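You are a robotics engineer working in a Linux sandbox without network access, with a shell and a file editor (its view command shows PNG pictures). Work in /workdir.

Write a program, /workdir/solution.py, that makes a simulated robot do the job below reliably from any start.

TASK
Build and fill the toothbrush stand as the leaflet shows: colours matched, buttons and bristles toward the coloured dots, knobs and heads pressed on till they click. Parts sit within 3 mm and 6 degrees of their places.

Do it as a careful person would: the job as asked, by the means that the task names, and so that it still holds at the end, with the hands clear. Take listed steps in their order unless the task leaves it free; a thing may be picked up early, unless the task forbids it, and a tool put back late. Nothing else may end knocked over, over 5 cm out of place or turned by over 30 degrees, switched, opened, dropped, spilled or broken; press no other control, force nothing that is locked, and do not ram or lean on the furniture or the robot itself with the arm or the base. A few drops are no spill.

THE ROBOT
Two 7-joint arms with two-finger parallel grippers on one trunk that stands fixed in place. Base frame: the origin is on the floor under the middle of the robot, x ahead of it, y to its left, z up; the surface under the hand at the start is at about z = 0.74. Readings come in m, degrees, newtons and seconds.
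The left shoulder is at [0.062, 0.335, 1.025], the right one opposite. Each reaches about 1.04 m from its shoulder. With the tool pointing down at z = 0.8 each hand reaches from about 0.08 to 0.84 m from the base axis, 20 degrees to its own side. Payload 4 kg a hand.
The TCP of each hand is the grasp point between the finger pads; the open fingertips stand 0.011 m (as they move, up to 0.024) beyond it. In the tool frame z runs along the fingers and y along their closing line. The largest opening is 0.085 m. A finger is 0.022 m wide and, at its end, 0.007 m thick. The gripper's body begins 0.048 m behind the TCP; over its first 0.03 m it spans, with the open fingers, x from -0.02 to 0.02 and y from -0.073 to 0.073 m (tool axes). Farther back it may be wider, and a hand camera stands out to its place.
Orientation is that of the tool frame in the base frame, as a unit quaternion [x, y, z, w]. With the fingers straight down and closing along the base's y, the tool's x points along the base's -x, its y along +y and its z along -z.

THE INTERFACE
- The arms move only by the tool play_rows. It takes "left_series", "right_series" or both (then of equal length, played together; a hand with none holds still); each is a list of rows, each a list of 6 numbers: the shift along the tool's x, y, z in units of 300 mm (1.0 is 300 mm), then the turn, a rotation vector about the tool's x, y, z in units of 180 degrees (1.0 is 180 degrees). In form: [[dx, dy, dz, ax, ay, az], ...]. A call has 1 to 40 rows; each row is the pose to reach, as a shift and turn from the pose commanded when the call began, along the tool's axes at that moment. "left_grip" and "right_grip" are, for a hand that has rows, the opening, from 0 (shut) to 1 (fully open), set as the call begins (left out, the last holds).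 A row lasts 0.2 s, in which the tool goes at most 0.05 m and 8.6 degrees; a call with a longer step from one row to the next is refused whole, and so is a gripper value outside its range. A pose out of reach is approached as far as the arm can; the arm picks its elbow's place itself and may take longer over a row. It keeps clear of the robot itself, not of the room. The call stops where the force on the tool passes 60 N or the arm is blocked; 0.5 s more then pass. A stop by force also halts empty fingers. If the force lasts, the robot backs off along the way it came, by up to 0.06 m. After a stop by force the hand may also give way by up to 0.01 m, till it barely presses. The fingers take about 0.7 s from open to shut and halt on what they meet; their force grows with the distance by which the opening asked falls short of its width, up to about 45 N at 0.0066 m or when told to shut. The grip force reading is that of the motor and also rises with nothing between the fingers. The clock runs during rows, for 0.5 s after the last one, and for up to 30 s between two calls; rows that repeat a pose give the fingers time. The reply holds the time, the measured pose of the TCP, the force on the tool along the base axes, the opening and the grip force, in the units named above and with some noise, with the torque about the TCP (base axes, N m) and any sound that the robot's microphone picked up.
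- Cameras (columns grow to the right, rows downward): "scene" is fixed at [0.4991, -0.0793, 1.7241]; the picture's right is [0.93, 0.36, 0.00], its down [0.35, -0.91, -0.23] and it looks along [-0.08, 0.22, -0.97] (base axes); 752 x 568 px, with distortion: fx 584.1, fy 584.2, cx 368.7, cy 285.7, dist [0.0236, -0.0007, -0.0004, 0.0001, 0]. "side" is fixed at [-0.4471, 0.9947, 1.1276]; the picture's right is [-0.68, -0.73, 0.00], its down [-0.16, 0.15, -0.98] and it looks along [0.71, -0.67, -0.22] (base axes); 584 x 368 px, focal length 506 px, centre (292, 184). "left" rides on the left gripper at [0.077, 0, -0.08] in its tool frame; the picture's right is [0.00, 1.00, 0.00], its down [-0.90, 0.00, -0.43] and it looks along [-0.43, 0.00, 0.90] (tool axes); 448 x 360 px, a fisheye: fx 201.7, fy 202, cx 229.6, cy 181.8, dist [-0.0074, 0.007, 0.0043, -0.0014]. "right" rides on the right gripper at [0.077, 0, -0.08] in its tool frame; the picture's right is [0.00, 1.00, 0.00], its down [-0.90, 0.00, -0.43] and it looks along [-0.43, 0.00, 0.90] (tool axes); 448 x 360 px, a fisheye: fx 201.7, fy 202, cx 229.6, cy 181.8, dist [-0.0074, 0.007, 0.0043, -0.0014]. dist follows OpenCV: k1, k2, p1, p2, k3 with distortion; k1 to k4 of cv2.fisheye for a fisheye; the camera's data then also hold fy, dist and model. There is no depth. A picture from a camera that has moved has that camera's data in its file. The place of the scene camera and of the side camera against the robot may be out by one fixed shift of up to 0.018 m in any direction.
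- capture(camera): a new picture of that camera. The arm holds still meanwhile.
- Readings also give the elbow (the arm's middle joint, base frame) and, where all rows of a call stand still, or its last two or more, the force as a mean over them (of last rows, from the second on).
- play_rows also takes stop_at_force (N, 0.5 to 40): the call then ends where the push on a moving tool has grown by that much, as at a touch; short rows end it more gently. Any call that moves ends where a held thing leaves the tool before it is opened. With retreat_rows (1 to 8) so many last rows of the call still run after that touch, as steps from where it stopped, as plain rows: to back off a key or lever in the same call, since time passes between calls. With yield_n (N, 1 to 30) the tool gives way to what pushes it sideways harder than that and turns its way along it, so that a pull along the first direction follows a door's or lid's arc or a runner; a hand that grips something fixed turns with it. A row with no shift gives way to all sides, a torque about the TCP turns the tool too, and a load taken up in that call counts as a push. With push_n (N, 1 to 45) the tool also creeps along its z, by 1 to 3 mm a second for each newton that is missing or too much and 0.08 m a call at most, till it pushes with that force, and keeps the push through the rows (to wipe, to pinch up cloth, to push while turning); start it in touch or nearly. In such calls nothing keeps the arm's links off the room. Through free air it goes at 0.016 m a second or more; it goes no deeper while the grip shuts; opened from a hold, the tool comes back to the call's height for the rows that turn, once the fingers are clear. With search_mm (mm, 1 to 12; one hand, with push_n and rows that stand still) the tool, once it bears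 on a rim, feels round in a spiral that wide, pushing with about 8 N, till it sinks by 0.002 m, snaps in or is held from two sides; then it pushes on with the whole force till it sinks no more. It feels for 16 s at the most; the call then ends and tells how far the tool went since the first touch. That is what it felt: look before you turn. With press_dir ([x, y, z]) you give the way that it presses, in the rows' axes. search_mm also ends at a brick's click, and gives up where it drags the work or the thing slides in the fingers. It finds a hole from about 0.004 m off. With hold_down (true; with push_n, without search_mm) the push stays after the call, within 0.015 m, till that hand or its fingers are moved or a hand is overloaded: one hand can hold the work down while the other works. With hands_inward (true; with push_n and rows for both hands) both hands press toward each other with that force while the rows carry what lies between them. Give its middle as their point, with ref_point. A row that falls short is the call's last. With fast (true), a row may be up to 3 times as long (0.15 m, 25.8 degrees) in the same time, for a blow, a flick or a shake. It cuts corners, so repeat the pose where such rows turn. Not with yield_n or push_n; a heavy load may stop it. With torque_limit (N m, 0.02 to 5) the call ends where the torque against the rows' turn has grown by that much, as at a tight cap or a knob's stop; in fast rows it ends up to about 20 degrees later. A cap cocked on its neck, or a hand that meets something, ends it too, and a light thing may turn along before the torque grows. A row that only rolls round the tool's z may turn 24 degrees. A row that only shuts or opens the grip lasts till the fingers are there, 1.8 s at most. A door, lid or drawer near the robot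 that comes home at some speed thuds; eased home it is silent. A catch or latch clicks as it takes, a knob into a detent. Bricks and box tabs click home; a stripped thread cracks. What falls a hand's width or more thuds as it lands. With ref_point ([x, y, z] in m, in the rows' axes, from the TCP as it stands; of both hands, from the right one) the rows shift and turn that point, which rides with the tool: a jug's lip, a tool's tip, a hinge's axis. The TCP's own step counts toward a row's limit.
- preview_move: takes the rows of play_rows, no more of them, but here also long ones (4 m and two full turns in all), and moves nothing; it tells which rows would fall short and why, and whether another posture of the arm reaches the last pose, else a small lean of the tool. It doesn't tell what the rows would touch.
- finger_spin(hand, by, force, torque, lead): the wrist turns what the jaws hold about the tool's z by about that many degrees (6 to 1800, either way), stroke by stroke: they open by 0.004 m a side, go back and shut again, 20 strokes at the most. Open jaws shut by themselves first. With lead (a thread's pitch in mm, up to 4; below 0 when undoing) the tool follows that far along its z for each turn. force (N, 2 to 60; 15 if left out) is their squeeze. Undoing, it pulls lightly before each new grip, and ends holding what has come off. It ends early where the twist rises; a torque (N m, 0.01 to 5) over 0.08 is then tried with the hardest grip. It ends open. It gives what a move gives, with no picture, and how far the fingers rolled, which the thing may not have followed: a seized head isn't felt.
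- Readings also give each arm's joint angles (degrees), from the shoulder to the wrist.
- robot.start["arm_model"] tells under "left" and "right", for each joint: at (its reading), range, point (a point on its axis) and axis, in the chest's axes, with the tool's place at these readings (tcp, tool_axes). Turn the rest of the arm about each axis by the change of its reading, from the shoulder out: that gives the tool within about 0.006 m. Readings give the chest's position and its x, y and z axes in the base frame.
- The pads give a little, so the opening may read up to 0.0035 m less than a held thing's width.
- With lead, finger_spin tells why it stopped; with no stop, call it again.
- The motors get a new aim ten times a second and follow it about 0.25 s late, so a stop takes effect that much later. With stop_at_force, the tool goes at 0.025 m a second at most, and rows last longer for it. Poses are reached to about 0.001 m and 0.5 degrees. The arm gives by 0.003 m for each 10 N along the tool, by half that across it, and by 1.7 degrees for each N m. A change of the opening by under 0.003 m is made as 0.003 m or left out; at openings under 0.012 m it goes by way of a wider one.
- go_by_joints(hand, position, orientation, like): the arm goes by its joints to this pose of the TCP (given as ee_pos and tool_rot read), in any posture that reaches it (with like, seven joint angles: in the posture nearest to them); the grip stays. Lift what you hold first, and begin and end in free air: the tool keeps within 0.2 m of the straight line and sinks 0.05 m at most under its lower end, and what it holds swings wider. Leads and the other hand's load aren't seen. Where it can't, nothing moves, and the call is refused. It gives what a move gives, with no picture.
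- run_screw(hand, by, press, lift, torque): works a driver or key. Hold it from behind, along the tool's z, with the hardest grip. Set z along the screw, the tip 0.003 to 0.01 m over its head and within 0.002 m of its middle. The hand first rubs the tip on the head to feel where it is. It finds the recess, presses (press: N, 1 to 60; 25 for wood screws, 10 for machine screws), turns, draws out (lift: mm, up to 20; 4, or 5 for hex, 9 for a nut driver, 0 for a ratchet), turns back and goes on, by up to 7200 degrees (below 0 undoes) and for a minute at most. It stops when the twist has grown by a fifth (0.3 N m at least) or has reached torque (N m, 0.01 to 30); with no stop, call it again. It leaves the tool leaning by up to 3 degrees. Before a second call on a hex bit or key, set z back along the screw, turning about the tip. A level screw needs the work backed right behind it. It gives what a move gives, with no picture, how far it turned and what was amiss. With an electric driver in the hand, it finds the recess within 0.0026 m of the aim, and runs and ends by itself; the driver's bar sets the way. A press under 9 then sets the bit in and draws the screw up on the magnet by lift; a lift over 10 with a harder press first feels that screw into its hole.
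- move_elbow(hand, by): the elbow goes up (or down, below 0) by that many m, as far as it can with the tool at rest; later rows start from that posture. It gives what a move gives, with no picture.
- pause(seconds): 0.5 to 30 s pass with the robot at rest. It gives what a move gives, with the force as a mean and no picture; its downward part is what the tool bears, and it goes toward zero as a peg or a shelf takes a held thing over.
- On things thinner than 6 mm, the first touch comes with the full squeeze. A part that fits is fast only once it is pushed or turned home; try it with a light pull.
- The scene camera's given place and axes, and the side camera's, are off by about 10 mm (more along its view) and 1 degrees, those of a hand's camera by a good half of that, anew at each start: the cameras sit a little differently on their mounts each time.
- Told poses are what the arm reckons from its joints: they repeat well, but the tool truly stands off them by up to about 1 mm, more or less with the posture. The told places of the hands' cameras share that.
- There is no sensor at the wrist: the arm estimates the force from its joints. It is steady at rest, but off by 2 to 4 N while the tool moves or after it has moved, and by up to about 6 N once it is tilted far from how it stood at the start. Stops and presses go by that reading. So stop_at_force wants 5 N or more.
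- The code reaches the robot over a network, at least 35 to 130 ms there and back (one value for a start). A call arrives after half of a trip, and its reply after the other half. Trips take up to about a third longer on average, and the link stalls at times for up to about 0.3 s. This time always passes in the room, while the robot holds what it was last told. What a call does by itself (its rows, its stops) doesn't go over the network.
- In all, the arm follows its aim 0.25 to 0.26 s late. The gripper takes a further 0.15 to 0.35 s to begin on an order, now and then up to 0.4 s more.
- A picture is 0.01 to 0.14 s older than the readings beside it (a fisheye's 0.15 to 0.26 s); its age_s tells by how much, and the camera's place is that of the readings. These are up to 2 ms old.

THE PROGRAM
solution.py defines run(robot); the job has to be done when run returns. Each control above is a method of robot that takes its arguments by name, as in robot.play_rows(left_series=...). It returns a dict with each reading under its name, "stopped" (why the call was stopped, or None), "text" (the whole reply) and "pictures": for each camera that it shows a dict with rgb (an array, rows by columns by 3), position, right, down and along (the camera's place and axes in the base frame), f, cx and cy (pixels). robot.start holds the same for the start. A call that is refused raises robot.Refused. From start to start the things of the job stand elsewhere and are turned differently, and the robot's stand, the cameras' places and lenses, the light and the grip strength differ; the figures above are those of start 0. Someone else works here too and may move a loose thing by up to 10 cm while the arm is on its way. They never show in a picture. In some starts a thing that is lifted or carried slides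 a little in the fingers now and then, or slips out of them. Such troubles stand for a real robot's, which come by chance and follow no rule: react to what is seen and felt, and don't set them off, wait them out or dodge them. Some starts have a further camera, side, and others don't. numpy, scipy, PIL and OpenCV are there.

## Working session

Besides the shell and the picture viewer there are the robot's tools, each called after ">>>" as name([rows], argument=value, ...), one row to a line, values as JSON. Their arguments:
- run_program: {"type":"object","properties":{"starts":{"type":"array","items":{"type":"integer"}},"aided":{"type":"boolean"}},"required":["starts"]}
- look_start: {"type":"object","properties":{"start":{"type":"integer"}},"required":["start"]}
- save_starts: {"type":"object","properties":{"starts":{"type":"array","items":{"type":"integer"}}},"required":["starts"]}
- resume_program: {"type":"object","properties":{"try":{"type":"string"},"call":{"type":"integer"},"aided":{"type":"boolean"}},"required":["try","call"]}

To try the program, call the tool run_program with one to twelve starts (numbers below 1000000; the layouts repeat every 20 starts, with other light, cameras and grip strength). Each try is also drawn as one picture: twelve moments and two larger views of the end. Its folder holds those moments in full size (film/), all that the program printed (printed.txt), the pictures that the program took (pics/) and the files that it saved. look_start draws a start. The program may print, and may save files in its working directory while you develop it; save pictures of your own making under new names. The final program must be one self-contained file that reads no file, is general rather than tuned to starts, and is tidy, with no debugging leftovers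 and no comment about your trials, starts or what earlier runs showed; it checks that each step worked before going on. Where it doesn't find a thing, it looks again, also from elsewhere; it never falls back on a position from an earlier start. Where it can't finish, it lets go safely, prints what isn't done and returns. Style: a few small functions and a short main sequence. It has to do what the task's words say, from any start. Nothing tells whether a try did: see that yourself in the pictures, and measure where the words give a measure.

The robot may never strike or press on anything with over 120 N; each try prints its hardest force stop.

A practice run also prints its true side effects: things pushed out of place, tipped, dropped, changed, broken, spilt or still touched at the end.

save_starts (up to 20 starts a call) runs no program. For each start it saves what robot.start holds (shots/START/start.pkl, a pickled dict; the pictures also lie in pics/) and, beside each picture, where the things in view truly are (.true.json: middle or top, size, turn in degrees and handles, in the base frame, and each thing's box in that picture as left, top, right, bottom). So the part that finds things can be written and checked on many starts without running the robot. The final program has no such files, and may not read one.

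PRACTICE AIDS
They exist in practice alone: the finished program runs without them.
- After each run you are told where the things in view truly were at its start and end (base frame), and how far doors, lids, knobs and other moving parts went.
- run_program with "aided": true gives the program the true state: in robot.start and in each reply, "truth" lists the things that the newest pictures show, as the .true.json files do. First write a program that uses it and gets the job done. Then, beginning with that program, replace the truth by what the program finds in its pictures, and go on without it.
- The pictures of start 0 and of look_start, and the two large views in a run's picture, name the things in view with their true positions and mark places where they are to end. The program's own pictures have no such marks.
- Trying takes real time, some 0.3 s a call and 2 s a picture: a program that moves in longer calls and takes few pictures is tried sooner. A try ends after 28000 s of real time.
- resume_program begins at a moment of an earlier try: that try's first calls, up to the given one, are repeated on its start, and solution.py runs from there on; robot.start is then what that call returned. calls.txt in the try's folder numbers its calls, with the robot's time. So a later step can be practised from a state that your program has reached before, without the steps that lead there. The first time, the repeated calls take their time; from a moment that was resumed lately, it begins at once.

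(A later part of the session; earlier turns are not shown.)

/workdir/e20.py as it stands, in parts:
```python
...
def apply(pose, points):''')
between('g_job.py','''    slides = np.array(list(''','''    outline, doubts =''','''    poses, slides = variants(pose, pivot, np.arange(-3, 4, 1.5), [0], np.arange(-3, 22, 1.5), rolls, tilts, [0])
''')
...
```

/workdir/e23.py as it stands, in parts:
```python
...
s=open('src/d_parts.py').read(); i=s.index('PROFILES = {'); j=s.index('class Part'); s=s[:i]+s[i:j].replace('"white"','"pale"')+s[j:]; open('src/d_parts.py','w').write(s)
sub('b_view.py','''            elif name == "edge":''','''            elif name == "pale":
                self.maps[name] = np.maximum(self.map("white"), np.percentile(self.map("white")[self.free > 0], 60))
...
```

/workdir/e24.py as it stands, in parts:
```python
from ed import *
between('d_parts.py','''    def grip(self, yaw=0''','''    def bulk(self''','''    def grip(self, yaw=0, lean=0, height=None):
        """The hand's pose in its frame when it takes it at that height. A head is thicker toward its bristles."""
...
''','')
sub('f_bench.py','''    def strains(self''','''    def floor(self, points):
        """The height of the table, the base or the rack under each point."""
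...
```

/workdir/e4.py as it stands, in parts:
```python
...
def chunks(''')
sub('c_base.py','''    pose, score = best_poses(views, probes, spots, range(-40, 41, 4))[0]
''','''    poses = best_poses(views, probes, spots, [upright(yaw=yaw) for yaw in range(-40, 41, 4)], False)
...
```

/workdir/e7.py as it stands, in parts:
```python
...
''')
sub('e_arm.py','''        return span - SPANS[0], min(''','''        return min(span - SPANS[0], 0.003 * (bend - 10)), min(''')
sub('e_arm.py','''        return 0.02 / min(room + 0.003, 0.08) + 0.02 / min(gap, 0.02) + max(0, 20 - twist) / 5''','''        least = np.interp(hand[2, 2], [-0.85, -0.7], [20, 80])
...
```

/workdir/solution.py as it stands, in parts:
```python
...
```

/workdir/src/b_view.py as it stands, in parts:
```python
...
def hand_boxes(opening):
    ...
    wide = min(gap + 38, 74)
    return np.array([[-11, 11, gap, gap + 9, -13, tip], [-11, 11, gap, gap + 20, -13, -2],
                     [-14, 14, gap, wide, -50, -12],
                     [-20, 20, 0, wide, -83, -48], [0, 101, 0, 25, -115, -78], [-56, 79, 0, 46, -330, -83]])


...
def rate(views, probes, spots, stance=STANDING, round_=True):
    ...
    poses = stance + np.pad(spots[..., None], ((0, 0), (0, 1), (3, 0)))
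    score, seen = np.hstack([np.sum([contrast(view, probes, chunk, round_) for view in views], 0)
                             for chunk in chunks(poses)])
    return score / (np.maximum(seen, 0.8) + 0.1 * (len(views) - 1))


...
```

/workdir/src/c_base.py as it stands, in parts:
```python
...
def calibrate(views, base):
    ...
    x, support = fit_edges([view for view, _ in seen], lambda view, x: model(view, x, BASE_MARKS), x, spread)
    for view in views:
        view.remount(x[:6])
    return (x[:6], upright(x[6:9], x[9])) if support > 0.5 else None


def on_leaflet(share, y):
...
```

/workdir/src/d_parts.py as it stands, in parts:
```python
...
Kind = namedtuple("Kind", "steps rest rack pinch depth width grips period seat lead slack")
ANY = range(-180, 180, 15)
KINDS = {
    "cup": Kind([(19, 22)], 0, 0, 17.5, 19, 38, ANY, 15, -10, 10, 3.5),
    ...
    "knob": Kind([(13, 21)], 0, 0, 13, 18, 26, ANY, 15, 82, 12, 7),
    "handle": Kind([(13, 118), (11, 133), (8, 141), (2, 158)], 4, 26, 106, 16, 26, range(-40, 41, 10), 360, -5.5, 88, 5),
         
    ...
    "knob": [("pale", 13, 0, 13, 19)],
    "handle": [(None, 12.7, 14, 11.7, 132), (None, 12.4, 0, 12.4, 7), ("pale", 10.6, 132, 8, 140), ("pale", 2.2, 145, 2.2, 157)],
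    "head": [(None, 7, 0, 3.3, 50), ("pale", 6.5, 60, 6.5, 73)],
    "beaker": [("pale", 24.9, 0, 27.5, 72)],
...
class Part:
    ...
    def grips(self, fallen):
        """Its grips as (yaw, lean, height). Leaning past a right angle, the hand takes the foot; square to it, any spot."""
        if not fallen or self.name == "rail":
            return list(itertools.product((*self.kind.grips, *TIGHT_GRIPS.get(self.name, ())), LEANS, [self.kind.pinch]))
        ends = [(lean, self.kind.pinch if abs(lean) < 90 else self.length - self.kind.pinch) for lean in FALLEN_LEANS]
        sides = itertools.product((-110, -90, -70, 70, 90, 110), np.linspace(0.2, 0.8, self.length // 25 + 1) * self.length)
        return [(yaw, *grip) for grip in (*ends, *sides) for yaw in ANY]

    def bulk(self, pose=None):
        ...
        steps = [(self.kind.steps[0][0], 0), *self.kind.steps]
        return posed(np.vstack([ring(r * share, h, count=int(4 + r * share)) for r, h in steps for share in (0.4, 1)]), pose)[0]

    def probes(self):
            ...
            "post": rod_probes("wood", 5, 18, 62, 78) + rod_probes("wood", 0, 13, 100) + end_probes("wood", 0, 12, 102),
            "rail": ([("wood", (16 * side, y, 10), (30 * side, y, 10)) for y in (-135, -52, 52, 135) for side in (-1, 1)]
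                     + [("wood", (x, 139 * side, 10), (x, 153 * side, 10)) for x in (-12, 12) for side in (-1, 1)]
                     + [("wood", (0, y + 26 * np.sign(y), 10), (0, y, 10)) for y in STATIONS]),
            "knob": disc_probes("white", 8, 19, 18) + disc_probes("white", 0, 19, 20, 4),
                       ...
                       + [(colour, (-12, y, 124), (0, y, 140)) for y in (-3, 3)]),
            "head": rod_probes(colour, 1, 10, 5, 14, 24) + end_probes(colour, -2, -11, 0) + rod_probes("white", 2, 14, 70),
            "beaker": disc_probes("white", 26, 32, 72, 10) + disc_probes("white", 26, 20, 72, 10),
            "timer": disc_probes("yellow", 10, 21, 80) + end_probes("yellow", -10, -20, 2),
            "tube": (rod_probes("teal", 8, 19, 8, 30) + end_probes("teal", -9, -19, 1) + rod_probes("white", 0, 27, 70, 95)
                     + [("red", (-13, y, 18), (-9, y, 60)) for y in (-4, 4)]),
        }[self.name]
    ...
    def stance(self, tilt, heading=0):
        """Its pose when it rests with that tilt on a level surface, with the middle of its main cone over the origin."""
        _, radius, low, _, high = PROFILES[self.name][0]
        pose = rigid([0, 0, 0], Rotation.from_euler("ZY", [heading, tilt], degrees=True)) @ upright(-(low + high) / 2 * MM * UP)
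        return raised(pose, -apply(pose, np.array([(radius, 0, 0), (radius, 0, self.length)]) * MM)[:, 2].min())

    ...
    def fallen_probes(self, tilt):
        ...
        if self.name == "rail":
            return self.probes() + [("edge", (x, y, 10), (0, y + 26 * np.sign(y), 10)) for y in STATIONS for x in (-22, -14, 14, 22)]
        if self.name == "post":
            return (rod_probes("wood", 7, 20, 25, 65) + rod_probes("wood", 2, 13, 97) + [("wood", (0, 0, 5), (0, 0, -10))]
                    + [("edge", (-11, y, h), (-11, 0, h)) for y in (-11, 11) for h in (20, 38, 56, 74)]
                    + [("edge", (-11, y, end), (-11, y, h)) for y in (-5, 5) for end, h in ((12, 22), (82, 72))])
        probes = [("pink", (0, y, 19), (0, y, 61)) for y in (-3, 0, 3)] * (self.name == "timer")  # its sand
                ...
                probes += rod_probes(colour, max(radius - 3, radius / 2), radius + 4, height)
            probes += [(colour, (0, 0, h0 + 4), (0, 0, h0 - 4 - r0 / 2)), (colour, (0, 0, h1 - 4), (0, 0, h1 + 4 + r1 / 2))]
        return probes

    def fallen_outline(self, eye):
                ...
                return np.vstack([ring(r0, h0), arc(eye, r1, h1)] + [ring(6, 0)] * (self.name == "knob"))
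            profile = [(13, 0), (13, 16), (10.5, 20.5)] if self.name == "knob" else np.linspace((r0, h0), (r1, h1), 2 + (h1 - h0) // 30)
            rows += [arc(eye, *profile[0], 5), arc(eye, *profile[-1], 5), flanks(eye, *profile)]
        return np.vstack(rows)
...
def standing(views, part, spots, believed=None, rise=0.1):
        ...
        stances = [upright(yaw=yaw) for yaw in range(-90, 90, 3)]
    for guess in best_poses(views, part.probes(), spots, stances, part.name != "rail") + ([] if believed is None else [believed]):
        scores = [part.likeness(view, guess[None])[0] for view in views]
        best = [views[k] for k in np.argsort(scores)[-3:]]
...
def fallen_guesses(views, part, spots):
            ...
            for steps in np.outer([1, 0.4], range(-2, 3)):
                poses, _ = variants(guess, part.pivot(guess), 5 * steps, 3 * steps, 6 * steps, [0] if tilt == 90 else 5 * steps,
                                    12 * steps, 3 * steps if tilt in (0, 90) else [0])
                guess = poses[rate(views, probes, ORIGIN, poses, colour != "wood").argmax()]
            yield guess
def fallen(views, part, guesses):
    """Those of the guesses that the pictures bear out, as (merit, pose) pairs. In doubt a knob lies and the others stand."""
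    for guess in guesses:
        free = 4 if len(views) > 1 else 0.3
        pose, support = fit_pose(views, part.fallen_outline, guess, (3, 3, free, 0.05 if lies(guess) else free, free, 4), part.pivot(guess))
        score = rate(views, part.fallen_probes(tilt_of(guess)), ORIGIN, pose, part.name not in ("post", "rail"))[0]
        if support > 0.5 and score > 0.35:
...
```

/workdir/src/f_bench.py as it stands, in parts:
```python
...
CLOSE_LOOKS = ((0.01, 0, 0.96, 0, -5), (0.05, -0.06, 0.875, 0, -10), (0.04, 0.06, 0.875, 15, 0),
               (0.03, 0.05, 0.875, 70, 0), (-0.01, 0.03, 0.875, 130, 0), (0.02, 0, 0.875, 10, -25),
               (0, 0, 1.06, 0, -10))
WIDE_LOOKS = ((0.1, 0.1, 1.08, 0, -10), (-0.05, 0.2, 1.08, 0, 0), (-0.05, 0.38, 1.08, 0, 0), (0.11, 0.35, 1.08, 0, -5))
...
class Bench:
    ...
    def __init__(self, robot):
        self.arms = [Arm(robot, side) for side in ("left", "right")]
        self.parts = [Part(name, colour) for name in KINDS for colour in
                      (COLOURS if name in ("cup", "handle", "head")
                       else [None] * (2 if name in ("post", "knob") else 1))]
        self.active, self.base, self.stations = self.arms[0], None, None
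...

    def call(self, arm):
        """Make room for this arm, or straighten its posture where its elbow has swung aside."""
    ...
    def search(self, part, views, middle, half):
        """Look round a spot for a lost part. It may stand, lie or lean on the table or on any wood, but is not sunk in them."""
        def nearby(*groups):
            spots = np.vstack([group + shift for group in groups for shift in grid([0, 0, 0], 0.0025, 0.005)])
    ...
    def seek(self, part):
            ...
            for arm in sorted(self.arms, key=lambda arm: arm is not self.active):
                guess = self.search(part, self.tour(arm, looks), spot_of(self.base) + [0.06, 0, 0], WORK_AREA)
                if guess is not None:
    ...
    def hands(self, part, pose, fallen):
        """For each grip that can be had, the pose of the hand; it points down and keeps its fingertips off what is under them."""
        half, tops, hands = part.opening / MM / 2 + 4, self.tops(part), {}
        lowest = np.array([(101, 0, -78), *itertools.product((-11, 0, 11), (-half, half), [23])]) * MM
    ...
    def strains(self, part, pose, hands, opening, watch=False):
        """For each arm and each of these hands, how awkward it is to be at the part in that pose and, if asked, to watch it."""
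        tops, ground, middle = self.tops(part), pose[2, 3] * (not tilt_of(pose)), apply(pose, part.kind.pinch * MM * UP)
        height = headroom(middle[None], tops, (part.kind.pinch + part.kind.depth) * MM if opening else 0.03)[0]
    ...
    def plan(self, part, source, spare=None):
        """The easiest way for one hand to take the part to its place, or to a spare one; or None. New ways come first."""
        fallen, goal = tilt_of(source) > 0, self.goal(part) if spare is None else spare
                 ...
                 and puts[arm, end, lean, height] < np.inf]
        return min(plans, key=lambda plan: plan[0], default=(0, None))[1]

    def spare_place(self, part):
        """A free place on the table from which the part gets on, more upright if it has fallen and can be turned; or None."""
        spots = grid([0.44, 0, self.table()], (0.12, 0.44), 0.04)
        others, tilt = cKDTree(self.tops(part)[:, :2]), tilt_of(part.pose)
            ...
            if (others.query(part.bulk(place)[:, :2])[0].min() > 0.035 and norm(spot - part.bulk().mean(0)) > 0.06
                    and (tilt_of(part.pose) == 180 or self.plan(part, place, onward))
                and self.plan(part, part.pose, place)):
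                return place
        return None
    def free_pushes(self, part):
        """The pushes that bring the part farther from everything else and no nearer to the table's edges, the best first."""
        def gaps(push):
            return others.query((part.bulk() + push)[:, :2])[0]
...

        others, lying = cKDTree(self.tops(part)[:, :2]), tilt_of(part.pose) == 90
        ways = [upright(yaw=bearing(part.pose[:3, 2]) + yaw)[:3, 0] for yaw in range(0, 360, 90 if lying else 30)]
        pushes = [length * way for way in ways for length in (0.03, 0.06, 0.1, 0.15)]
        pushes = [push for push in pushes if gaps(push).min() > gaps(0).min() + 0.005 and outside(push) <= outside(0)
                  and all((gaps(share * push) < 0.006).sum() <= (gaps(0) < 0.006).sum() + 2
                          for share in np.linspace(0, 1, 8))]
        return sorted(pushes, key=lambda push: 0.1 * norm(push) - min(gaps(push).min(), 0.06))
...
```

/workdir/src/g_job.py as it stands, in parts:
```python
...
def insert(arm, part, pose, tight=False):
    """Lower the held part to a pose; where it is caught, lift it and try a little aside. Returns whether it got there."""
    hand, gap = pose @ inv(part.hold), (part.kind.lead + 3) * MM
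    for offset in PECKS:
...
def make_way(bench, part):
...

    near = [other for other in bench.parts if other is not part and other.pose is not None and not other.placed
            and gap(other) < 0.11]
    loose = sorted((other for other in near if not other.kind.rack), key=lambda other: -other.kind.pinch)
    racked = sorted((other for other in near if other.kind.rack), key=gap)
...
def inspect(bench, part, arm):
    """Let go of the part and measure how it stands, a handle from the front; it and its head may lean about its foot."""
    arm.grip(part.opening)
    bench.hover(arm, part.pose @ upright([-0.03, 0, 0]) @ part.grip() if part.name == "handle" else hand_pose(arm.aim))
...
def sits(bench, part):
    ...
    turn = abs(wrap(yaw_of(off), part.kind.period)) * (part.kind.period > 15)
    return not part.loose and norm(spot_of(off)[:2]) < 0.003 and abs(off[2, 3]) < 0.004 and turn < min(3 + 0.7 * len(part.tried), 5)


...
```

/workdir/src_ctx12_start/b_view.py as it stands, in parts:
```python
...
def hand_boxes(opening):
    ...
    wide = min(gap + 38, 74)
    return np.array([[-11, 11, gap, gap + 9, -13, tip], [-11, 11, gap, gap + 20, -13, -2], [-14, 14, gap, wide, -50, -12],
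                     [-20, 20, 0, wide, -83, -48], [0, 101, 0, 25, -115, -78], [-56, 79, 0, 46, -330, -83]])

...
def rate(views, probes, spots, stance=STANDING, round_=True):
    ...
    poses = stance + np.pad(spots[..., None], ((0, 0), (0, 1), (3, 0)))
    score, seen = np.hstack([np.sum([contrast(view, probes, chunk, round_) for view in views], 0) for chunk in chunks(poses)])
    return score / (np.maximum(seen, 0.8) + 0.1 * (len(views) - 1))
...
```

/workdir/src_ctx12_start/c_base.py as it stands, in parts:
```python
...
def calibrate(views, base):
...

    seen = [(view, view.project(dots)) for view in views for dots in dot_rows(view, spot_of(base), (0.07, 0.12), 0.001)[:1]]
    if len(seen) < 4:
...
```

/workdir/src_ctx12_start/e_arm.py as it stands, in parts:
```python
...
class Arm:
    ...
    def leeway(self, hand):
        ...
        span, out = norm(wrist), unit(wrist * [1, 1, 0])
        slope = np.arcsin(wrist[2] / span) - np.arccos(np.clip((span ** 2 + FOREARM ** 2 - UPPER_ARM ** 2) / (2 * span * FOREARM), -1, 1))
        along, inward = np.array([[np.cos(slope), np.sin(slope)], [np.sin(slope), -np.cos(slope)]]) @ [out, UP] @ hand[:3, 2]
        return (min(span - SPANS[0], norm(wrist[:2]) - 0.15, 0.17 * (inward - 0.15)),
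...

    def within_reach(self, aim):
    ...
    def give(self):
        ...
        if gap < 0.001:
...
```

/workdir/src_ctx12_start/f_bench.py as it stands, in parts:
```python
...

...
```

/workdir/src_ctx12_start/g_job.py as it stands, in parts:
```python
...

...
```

```bash
cd /workdir && cp src_ctx12_start/*.py src/ && cat > tidy1.py <<'E'
from ed import *
f='b_view.py'
sub(f,'''    return np.array([[-11, 11, gap, gap + 9, -13, tip], [-11, 11, gap, gap + 20, -13, -2], [-14, 14, gap, wide, -50, -12],
                     [-20, 20, 0, wide, -83, -48], [0, 101, 0, 25, -115, -78], [-56, 79, 0, 46, -330, -83]])''',
'''    return np.array([[-11, 11, gap, gap + 9, -13, tip], [-11, 11, gap, gap + 20, -13, -2],
                     [-14, 14, gap, wide, -50, -12], [-20, 20, 0, wide, -83, -48],
                     [0, 101, 0, 25, -115, -78], [-56, 79, 0, 46, -330, -83]])''')
sub(f,'''for view in views], 0) for chunk in chunks(poses)])''','''for view in views], 0)
                             for chunk in chunks(poses)])''')
f='c_base.py'
sub(f,'''for view in views for dots in dot_rows(view, spot_of(base), (0.07, 0.12), 0.001)[:1]]''','''for view in views
            for dots in dot_rows(view, spot_of(base), (0.07, 0.12), 0.001)[:1]]''')
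f='d_parts.py'
sub(f,'''ANY = range(-180, 180, 15)
''','''ANY, AHEAD = range(-180, 180, 15), range(-40, 41, 10)
''')
sub(f,'26, range(-40, 41, 10), 360','26, AHEAD, 360')
sub(f,'''(None, 12.4, 0, 12.4, 7), ("pale", 10.6''','''(None, 12.4, 0, 12.4, 7),
               ("pale", 10.6''')
sub(f,'''        """Its grips as (yaw, lean, height). Leaning past a right angle, the hand takes the foot; square to it, any spot."""
        if not fallen or self.name == "rail":
            return list(itertools.product((*self.kind.grips, *TIGHT_GRIPS.get(self.name, ())), LEANS, [self.kind.pinch]))
''','''        """Its grips as (yaw, lean, height). A fallen part may be taken by its top, its foot or from the side."""
        if not fallen or self.name == "rail":
            yaws = *self.kind.grips, *TIGHT_GRIPS.get(self.name, ())
            return list(itertools.product(yaws, LEANS, [self.kind.pinch]))
''')
sub(f,'''        sides = itertools.product((-110, -90, -70, 70, 90, 110), np.linspace(0.2, 0.8, self.length // 25 + 1) * self.length)
''','''        heights = np.linspace(0.2, 0.8, self.length // 25 + 1) * self.length
        sides = itertools.product((-110, -90, -70, 70, 90, 110), heights)
''')
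sub(f,'''        return posed(np.vstack([ring(r * share, h, count=int(4 + r * share)) for r, h in steps for share in (0.4, 1)]), pose)[0]
''','''        rings = [ring(r * share, h, count=int(4 + r * share)) for r, h in steps for share in (0.4, 1)]
        return posed(np.vstack(rings), pose)[0]
''')
sub(f,'''            "rail": ([("wood", (16 * side, y, 10), (30 * side, y, 10)) for y in (-135, -52, 52, 135) for side in (-1, 1)]
                     + [("wood", (x, 139 * side, 10), (x, 153 * side, 10)) for x in (-12, 12) for side in (-1, 1)]
''','''            "rail": ([("wood", (16 * s, y, 10), (30 * s, y, 10)) for y in (-135, -52, 52, 135) for s in (-1, 1)]
                     + [("wood", (x, 139 * s, 10), (x, 153 * s, 10)) for x in (-12, 12) for s in (-1, 1)]
''')
sub(f,'''            "head": rod_probes(colour, 1, 10, 5, 14, 24) + end_probes(colour, -2, -11, 0) + rod_probes("white", 2, 14, 70),
''','''            "head": (rod_probes(colour, 1, 10, 5, 14, 24) + end_probes(colour, -2, -11, 0)
                     + rod_probes("white", 2, 14, 70)),
''')
sub(f,'''end_probes("teal", -9, -19, 1) + rod_probes("white", 0, 27, 70, 95)
                     + [("red"''','''end_probes("teal", -9, -19, 1)
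                     + rod_probes("white", 0, 27, 70, 95) + [("red"''')
sub(f,'''        """Its pose when it rests with that tilt on a level surface, with the middle of its main cone over the origin."""
        _, radius, low, _, high = PROFILES[self.name][0]
        pose = rigid([0, 0, 0], Rotation.from_euler("ZY", [heading, tilt], degrees=True)) @ upright(-(low + high) / 2 * MM * UP)
''','''        """Its pose at rest with that tilt on a level surface, with the middle of its main cone over the origin."""
        _, radius, low, _, high = PROFILES[self.name][0]
        turn = rigid([0, 0, 0], Rotation.from_euler("ZY", [heading, tilt], degrees=True))
        pose = turn @ upright(-(low + high) / 2 * MM * UP)
''')
sub(f,'''(0, y + 26 * np.sign(y), 10)) for y in STATIONS for x in (-22, -14, 14, 22)]
''','''(0, y + 26 * np.sign(y), 10))
                                    for y in STATIONS for x in (-22, -14, 14, 22)]
''')
sub(f,'''            return (rod_probes("wood", 7, 20, 25, 65) + rod_probes("wood", 2, 13, 97) + [("wood", (0, 0, 5), (0, 0, -10))]
''','''            return (rod_probes("wood", 7, 20, 25, 65) + rod_probes("wood", 2, 13, 97)
                    + [("wood", (0, 0, 5), (0, 0, -10))]
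''')
sub(f,'''(0, 0, h0 - 4 - r0 / 2)), (colour, (0, 0, h1 - 4)''','''(0, 0, h0 - 4 - r0 / 2)),
                       (colour, (0, 0, h1 - 4)''')
sub(f,'''            profile = [(13, 0), (13, 16), (10.5, 20.5)] if self.name == "knob" else np.linspace((r0, h0), (r1, h1), 2 + (h1 - h0) // 30)
''','''            cone = np.linspace((r0, h0), (r1, h1), 2 + (h1 - h0) // 30)
            profile = [(13, 0), (13, 16), (10.5, 20.5)] if self.name == "knob" else cone
''')
sub(f,'''    for guess in best_poses(views, part.probes(), spots, stances, part.name != "rail") + ([] if believed is None else [believed]):
''','''    guesses = best_poses(views, part.probes(), spots, stances, part.name != "rail")
    for guess in guesses + ([] if believed is None else [believed]):
''')
sub(f,'''                poses, _ = variants(guess, part.pivot(guess), 5 * steps, 3 * steps, 6 * steps, [0] if tilt == 90 else 5 * steps,
                                    12 * steps, 3 * steps if tilt in (0, 90) else [0])
''','''                turns = [0] if tilt == 90 else 5 * steps, 12 * steps, 3 * steps if tilt in (0, 90) else [0]
                poses, _ = variants(guess, part.pivot(guess), 5 * steps, 3 * steps, 6 * steps, *turns)
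''')
sub(f,'''    """Those of the guesses that the pictures bear out, as (merit, pose) pairs. In doubt a knob lies and the others stand."""
''','''    """The guesses that the pictures bear out, as (merit, pose) pairs. In doubt a knob lies and the others stand."""
''')
sub(f,'''        pose, support = fit_pose(views, part.fallen_outline, guess, (3, 3, free, 0.05 if lies(guess) else free, free, 4), part.pivot(guess))
''','''        spread = 3, 3, free, 0.05 if lies(guess) else free, free, 4
        pose, support = fit_pose(views, part.fallen_outline, guess, spread, part.pivot(guess))
''')
f='e_arm.py'
sub(f,'''        slope = np.arcsin(wrist[2] / span) - np.arccos(np.clip((span ** 2 + FOREARM ** 2 - UPPER_ARM ** 2) / (2 * span * FOREARM), -1, 1))
        along, inward = np.array([[np.cos(slope), np.sin(slope)], [np.sin(slope), -np.cos(slope)]]) @ [out, UP] @ hand[:3, 2]
        return (min(span - SPANS[0], norm(wrist[:2]) - 0.15, 0.17 * (inward - 0.15)),
                min(SPANS[1] - span, 0.003 * (WRIST_BEND - np.degrees(np.arccos(along)))), self.border - self.sign * wrist_of(hand)[1])
''','''        corner = np.arccos(np.clip((span ** 2 + FOREARM ** 2 - UPPER_ARM ** 2) / (2 * span * FOREARM), -1, 1))
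        slope = np.arcsin(wrist[2] / span) - corner
        forearm = np.array([[np.cos(slope), np.sin(slope)], [np.sin(slope), -np.cos(slope)]]) @ [out, UP]
        along, inward = forearm @ hand[:3, 2]
        return (min(span - SPANS[0], norm(wrist[:2]) - 0.15, 0.17 * (inward - 0.15)),
                min(SPANS[1] - span, 0.003 * (WRIST_BEND - np.degrees(np.arccos(along)))),
                self.border - self.sign * wrist_of(hand)[1])
''')
sub(f,'''        for axis, point, angle in zip(model["axis"], model["point"], np.subtract(self.reading("joint angles"), model["at"])):
''','''        angles = np.subtract(self.reading("joint angles"), model["at"])
        for axis, point, angle in zip(model["axis"], model["point"], angles):
''')
sub(f,'''        others = self.sign * hand[1, 3] + 0.24, self.sign * y + 0.3, x - 0.1, np.hypot(x, y) - 0.22  # other arm and trunk
        room = min(*self.leeway(hand), *self.leeway(raised(hand, height - hand[2, 3])), *others)
''','''        other_arm, trunk = min(self.sign * hand[1, 3] + 0.24, self.sign * y + 0.3), min(x - 0.1, np.hypot(x, y) - 0.22)
        room = min(*self.leeway(hand), *self.leeway(raised(hand, height - hand[2, 3])), other_arm, trunk)
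''')
f='f_bench.py'
sub(f,'''(-0.01, 0.03, 0.875, 130, 0), (0.02, 0, 0.875, 10, -25), (0, 0, 1.06, 0, -10))''','''(-0.01, 0.03, 0.875, 130, 0), (0.02, 0, 0.875, 10, -25),
               (0, 0, 1.06, 0, -10))''')
sub(f,'''OTHER_LOOKS = ((-0.1, 0.03, 1.06, 90, 0), (-0.08, 0.3, 1.06, 120, 0), (0.1, 0.48, 1.06, 90, 0), (0.12, 0.2, 1.08, 70, 0))''',
'''OTHER_LOOKS = ((-0.1, 0.03, 1.06, 90), (-0.08, 0.3, 1.06, 120), (0.1, 0.48, 1.06, 90), (0.12, 0.2, 1.08, 70))''')
sub(f,'''        self.parts = [Part(name, colour) for name in KINDS for colour in
                      (COLOURS if name in ("cup", "handle", "head") else [None] * (2 if name in ("post", "knob") else 1))]
''','''        copies = {"cup": COLOURS, "handle": COLOURS, "head": COLOURS, "post": [None] * 2, "knob": [None] * 2}
        self.parts = [Part(name, colour) for name in KINDS for colour in copies.get(name, [None])]
''')
sub(f,'''        marks = BASE_MARKS[view.shows(view.project(posed(BASE_MARKS, self.base)[0]), [*held, *(p.bulk() for p in placed)]) > 0]
''','''        bodies = [*held, *(part.bulk() for part in placed)]
        marks = BASE_MARKS[view.shows(view.project(posed(BASE_MARKS, self.base)[0]), bodies) > 0]
''')
sub(f,'''        """Look round a spot for a lost part. It may stand, lie or lean on the table or on any wood, but is not sunk in them."""
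''','''        """Look round a spot for a lost part. It may stand, lie or lean on the table or on wood, but not be in them."""
''')
sub(f,'''            return tilt_of(pose) < 180 and (core[:, 2].min() < TABLE or ((np.hypot(x, y) < 0.004) & (z > 0.002) & (z < 0.04)).any())
''','''            in_wood = (np.hypot(x, y) < 0.004) & (z > 0.002) & (z < 0.04)
            return tilt_of(pose) < 180 and (core[:, 2].min() < TABLE or in_wood.any())
''')
sub(f,'''        for view in views:
            view.free = view.free_of([other.bulk() for other in others if other.length > 30 or other.colour == (part.colour or "")])
        wood = nearby(apply(self.base, BASE_TOP), *self.racks, *(other.bulk() for other in others if other.name == "rail"))
        stands = np.vstack([self.free_spots(part, middle, half), wood, nearby(*(spot_of(self.goal(p)) for p in self.parts))])
''','''        misleading = [other.bulk() for other in others if other.length > 30 or other.colour == (part.colour or "")]
        for view in views:
            view.free = view.free_of(misleading)
        rails = [other.bulk() for other in others if other.name == "rail"]
        wood = nearby(apply(self.base, BASE_TOP), *self.racks, *rails)
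        seats = nearby(*(spot_of(self.goal(other)) for other in self.parts))
        stands = np.vstack([self.free_spots(part, middle, half), wood, seats])
''')
sub(f,'''            part.pose = likeliest(standing(views, part, self.free_spots(part, spot_of(self.base) + [0.06, 0, 0], WORK_AREA)))
''','''            part.pose = likeliest(standing(views, part, self.free_spots(part, self.middle(), WORK_AREA)))
''')
sub(f,'''self.tour(arm, looks), spot_of(self.base) + [0.06, 0, 0], WORK_AREA)''','''self.tour(arm, looks), self.middle(), WORK_AREA)''')
sub(f,'''    def call(self, arm):''','''    def middle(self):
        return spot_of(self.base) + [0.06, 0, 0]

    def call(self, arm):''')
sub(f,'''        """For each grip that can be had, the pose of the hand; it points down and keeps its fingertips off what is under them."""
''','''        """For each grip that can be had, the hand's pose; it points down, its fingertips clear of what is below."""
''')
sub(f,'''        """For each arm and each of these hands, how awkward it is to be at the part in that pose and, if asked, to watch it."""
''','''        """For each arm and each of these hands, how awkward it is to be at the part and, if asked, to watch it."""
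''')
between(f,'''        """The easiest way for one hand''','''        return min(plans''','''        """The easiest way for one hand to take the part to its place, or to a spare one; or None."""
        def cost(arm, yaw, lean, height, end):
            odd = abs(height - part.length / 2) / 60 if fallen else (lean / 22) ** 2 + 6 * (yaw not in part.kind.grips)
            tried = sum(1 / (1 + abs(wrap(yaw - old.yaw)) / 40 + abs(lean - old.lean) / 12)
                        for old in part.tried if old.arm is arm)
            return (picks[arm, yaw, lean, height] + puts[arm, end, lean, height] + odd + tried
                    + abs(wrap(end - yaw)) / 900 + 0.2 * (arm is not self.active))

        fallen, goal = tilt_of(source) > 0, self.goal(part) if spare is None else spare
        if fallen and spare is None:
            return None
        hands, ends = self.hands(part, source, fallen), self.hands(part, goal, fallen)
        picks, puts = self.strains(part, source, hands, part.opening, True), self.strains(part, goal, ends, part.opening)
        ways = [(arm, yaw, lean, height, end) for (arm, yaw, lean, height), pick in picks.items() if pick < np.inf
                for end, *same in ends if same == [lean, height] and puts[arm, end, lean, height] < np.inf
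                and (fallen or (end - yaw) % part.kind.period == 0)]
        if not ways:
            return None
        arm, yaw, lean, height, end = min(ways, key=lambda way: cost(*way))
        return Plan(arm, yaw, lean, inv(source) @ hands[yaw, lean, height], end - yaw)
''')
sub(f,'''        return min(plans, key=lambda plan: plan[0], default=(0, None))[1]
''','')
sub(f,'''        picks, puts = self.strains(part, source, hands, part.opening, True), self.strains(part, goal, ends, part.opening)
''','''        picks = self.strains(part, source, hands, part.opening, watch=True)
        puts = self.strains(part, goal, ends, part.opening)
''')
sub(f,'''        """A free place on the table from which the part gets on, more upright if it has fallen and can be turned; or None."""
''','''        """A free place on the table from which the part gets on, more upright if it has fallen; or None."""
''')
sub(f,'''        stances = [(0, 0)] * (tilt < 180) + [(90, heading) for heading in (230, 50, 270, 90, 180, 0)] * (tilt > 0) + [(180, 0)] * (tilt > 90)
''','''        lying = [(90, heading) for heading in (230, 50, 270, 90, 180, 0)]
        stances = [(0, 0)] * (tilt < 180) + lying * (tilt > 0) + [(180, 0)] * (tilt > 90)
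''')
sub(f,'''                    and (tilt_of(part.pose) == 180 or self.plan(part, place, onward)) and self.plan(part, part.pose, place)):
''','''                    and (tilt_of(part.pose) == 180 or self.plan(part, place, onward))
                    and self.plan(part, part.pose, place)):
''')
sub(f,'''        """The pushes that bring the part farther from everything else and no nearer to the table's edges, the best first."""
''','''        """The pushes that bring the part farther from all else and no nearer to the table's edges, the best first."""
''')
sub(f,'''        others, lying = cKDTree''','''        def free(push):
            return all((gaps(share * push) < 0.006).sum() <= (gaps(0) < 0.006).sum() + 2
                       for share in np.linspace(0, 1, 8))

        others, lying = cKDTree''')
sub(f,'''        pushes = [push for push in pushes if gaps(push).min() > gaps(0).min() + 0.005 and outside(push) <= outside(0)
                  and all((gaps(share * push) < 0.006).sum() <= (gaps(0) < 0.006).sum() + 2 for share in np.linspace(0, 1, 8))]
''','''        pushes = [push for push in pushes
                  if gaps(push).min() > gaps(0).min() + 0.005 and outside(push) <= outside(0) and free(push)]
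''')
sub(f,'''            ends = self.strains(part, upright(push) @ part.pose, {key: upright(push) @ hand for key, hand in hands.items()}, 0)
''','''            pushed = {key: upright(push) @ hand for key, hand in hands.items()}
            ends = self.strains(part, upright(push) @ part.pose, pushed, 0)
''')
f='g_job.py'
sub(f,'''        pose, support = fit_pose([arm.look()], part.outline, pose, (1.5, 1.5, 0.1, 0.05, 0.05, 1), upright(spot_of(pose)))
''','''        spread = 1.5, 1.5, 0.1, 0.05, 0.05, 1
        pose, support = fit_pose([arm.look()], part.outline, pose, spread, upright(spot_of(pose)))
''')
sub(f,'''    """Lower the held part to a pose; where it is caught, lift it and try a little aside. Returns whether it got there."""
''','''    """Lower the held part to a pose, trying a little aside where it is caught. Returns whether it got there."""
''')
sub(f,'''    near = [other for other in bench.parts if other is not part and other.pose is not None and not other.placed and gap(other) < 0.11]
''','''    near = [other for other in bench.parts
            if other is not part and other.pose is not None and not other.placed and gap(other) < 0.11]
''')
sub(f,'''        pose, support = fit_pose([view], lambda eye: rectangle(8.35, 8.35, 10), goal, (1.5, 1.5, 0.02, 0.02, 0.02, 0.02))
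''','''        socket = rectangle(8.35, 8.35, 10)
        pose, support = fit_pose([view], lambda eye: socket, goal, (1.5, 1.5, 0.02, 0.02, 0.02, 0.02))
''')
sub(f,'''    """Let go of the part and measure how it stands, a handle from the front; it and its head may lean about its foot."""
''','''    """Let go of the part and measure how it stands, a handle from the front; a brush may lean about its foot."""
''')
sub(f,'''    spread = (0.5, 0.5, 0.1, 1, 1, 4) if part.name in ("handle", "head") else (2, 2, 0.1, 0.05, 0.05, 4 if part.kind.period > 15 else 0.01)
''','''    turn = 4 if part.kind.period > 15 else 0.01
    spread = (0.5, 0.5, 0.1, 1, 1, turn) if part.name in ("handle", "head") else (2, 2, 0.1, 0.05, 0.05, turn)
''')
sub(f,'''    return not part.loose and norm(spot_of(off)[:2]) < 0.003 and abs(off[2, 3]) < 0.004 and turn < min(3 + 0.7 * len(part.tried), 5)
''','''    near = norm(spot_of(off)[:2]) < 0.003 and abs(off[2, 3]) < 0.004
    return near and not part.loose and turn < min(3 + 0.7 * len(part.tried), 5)
''')
E
python tidy1.py && python build.py && for f in src/*.py; do awk -v f=$(basename $f) 'length>120{print f":"FNR":"$0}' $f; done; wc -l main.py; python - <<'E'
import ast,re,collections
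s=open('/workdir/main.py').read(); t=ast.parse(s)
names=collections.Counter(re.findall(r'[A-Za-z_]\w*',s))
defs=[n.name for n in ast.walk(t) if isinstance(n,(ast.FunctionDef,ast.ClassDef))]+[n.id for n in ast.walk(t) if isinstance(n,ast.Name) and isinstance(n.ctx,ast.Store)]+[a.asname or a.name for n in ast.walk(t) if isinstance(n,(ast.Import,ast.ImportFrom)) for a in n.names]
print([d for d in set(defs) if names[d]<2])
for fn in ast.walk(t):
    if isinstance(fn,ast.FunctionDef):
        st={n.id for n in ast.walk(fn) if isinstance(n,ast.Name) and isinstance(n.ctx,ast.Store)}|{a.arg for a in fn.args.args}
        ld={n.id for n in ast.walk(fn) if isinstance(n,ast.Name) and isinstance(n.ctx,ast.Load)}
        if st-ld-{'_','self'}: print(fn.name,st-ld)
E
cat syn.py | head -60
```

```text
1518 main.py
['__str__', 'run']
from t20 import *
import copy,os
def base0():
    if not os.path.exists('syn.pkl'):
        s,b=bench_for('019_start3'); b.survey()
        pickle.dump((b.base,b.leaflet,b.racks,[(p.pose,p.site) for p in b.parts]),open('syn.pkl','wb'))
    return pickle.load(open('syn.pkl','rb'))
def synth(s):
    B,L,K,P=base0(); r=R(); r.start=pickle.load(open(f'shots/{s}/start.pkl','rb')); b=Bench(r)
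    d=np.r_[truebase(s)-truebase(3),0]; b.base=upright(d)@B; b.leaflet=[x+d for x in L]; b.racks=[x+d for x in K]; T=things(s); used=[]
    for p,(pose,site) in zip(b.parts,P):
        p.pose=upright(d)@pose; p.site=site
        if p.kind.rack: continue
        nm={'tube':'toothpaste'}.get(p.name,p.name); tr=[x for x in T if x['name'].endswith(nm) and (p.colour is None or x['name'].startswith(p.colour)) and x not in used]
        x=max(tr,key=lambda x:x['centre'][1]); used.append(x); p.pose=upright([*x['centre'][:2],TABLE],x['yaw']+90 if p.kind.period>15 else 0)
    for a in b.arms: a.aim=a.home
    return b
def show(b,p,pl):
    a=pl.arm.aim_for(p.pose@pl.grip); e=pl.arm.aim_for(b.goal(p)@upright(yaw=pl.turn)@pl.grip)
    return '%s%s %s%.0f>%.0f/%.0f'%(str(p)[0],p.name[:3],pl.arm.side[0],a[3],e[3],a[4])
if __name__=='__main__':
    rng=np.random.default_rng(0); N=int(sys.argv[1])
    for s in map(int,sys.argv[2:]):
        b=synth(s); out=[]
        for p in b.parts:
            home=p.pose; bad=[]
            for k in range(N*(not p.kind.rack)*(p.name in('rail','beaker','timer','tube'))):
                while 1:
                    a=rng.uniform(0,6.3); p.pose=upright(rng.uniform(.05,.1)*np.array([np.cos(a),np.sin(a),0]))@home
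                    if cKDTree(b.tops(p)[:,:2]).query(p.bulk()[:,:2])[0].min()>.012: break
                if not b.plan(p,p.pose): bad.append('(%.0f,%.0f)'%tuple(p.pose[:2,3]*1e3)+('ok' if b.spare_place(p) is not None else ''))
            p.pose=home
            if bad: out.append(f'{p} moved NOPLAN '+''.join(bad))
            try:
                pl=b.plan(p,p.pose)
                if pl is None: out.append(str(b.spare_place(p) is not None)); raise Trouble
                b.active=pl.arm
                if abs(pl.lean)>8: out.append(show(b,p,pl))
                p.pose=b.goal(p)@upright(yaw=pl.turn)
            except Trouble: out.append(f'{p} NOPLAN'); p.pose=b.goal(p)
        print(s,'base',b.base[:2,3]*1e3,', '.join(out),flush=True)
```

```bash
cd /workdir && cat > t80.py <<'E'
from syn import *
import main_ctx12_start as O, main as N
for s in (0,5,9,12):
    b=synth(s); same=0;n=0
    for p in b.parts:
        a=N.Bench.plan(b,p,p.pose); o=O.Bench.plan(b,p,p.pose); n+=1
        same+= (a is None and o is None) or (a is not None and o is not None and a[:3]==o[:3] and a.turn==o.turn)
        assert np.allclose(N.Part.bulk(p),O.Part.bulk(p)) and N.Part.grips(p,True)==O.Part.grips(p,True)
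        assert np.allclose(N.Part.stance(p,90,30),O.Part.stance(p,90,30)) and N.Part.probes(p)==O.Part.probes(p) and N.Part.fallen_probes(p,90)==O.Part.fallen_probes(p,90)
        e=np.array([100,20,30.]); assert np.allclose(N.Part.fallen_outline(p,e),O.Part.fallen_outline(p,e))
        if a: 
            h=p.pose@a.grip; assert np.allclose(N.Arm.leeway(a.arm,h),O.Arm.leeway(a.arm,h)); assert np.allclose(N.Arm.give(a.arm),O.Arm.give(a.arm))
        p.pose=b.goal(p)
    print(s,same,n)
b=synth(3); p=b.named('handle')[0]; p.pose=upright([.35,.3,TABLE])@p.stance(90,30)
print(N.Bench.spare_place(b,p)[:3,3],O.Bench.spare_place(b,p)[:3,3]); print(len(N.Bench.free_pushes(b,p)),len(O.Bench.free_pushes(b,p)), N.Bench.way_out(b,p) and N.Bench.way_out(b,p)[2],O.Bench.way_out(b,p) and O.Bench.way_out(b,p)[2])
E
time python t80.py && cp main.py solution.py
```

```text
0 20 20
5 20 20
9 20 20
12 20 20Traceback (most recent call last):
  File "/workdir/t80.py", line 16, in <module>
    print(N.Bench.spare_place(b,p)[:3,3],O.Bench.spare_place(b,p)[:3,3]); print(len(N.Bench.free_pushes(b,p)),len(O.Bench.free_pushes(b,p)), N.Bench.way_out(b,p) and N.Bench.way_out(b,p)[2],O.Bench.way_out(b,p) and O.Bench.way_out(b,p)[2])
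          ~~~~~~~~~~~~~~~~~~~~~~~~^^^^^^
TypeError: 'NoneType' object is not subscriptable

real	1m33.898s
user	1m26.793s
sys	0m6.242s
```

```bash
cd /workdir && cat > t81.py <<'E'
from syn import *
import main_ctx12_start as O, main as N
b=synth(3)
for q in b.parts:
    if q.name in('cup','post','rail','knob'): q.pose=b.goal(q); q.placed=True
p=b.named('handle')[0]
for spot,h in (([.35,.3],30),([.4,-.3],200)):
    p.pose=upright([*spot,TABLE])@p.stance(90,h)
    r=[]
    for M_ in (N,O):
        b.__class__=M_.Bench
        sp=b.spare_place(p); w=b.way_out(p)
        print(None if sp is None else sp[:3,3], len(b.free_pushes(p)), w and w[2])
E
time python t81.py && cp main.py solution.py
```

```text
[0.27 0.38 0.75] 5 [-0.05  0.09  0.  ]
[0.27 0.38 0.75] 5 [-0.05  0.09  0.  ]
[ 0.27 -0.38  0.75] 4 [-0.03 -0.01 -0.  ]
[ 0.27 -0.38  0.75] 4 [-0.03 -0.01 -0.  ]
real	0m39.104s
user	0m37.465s
sys	0m1.433s
```

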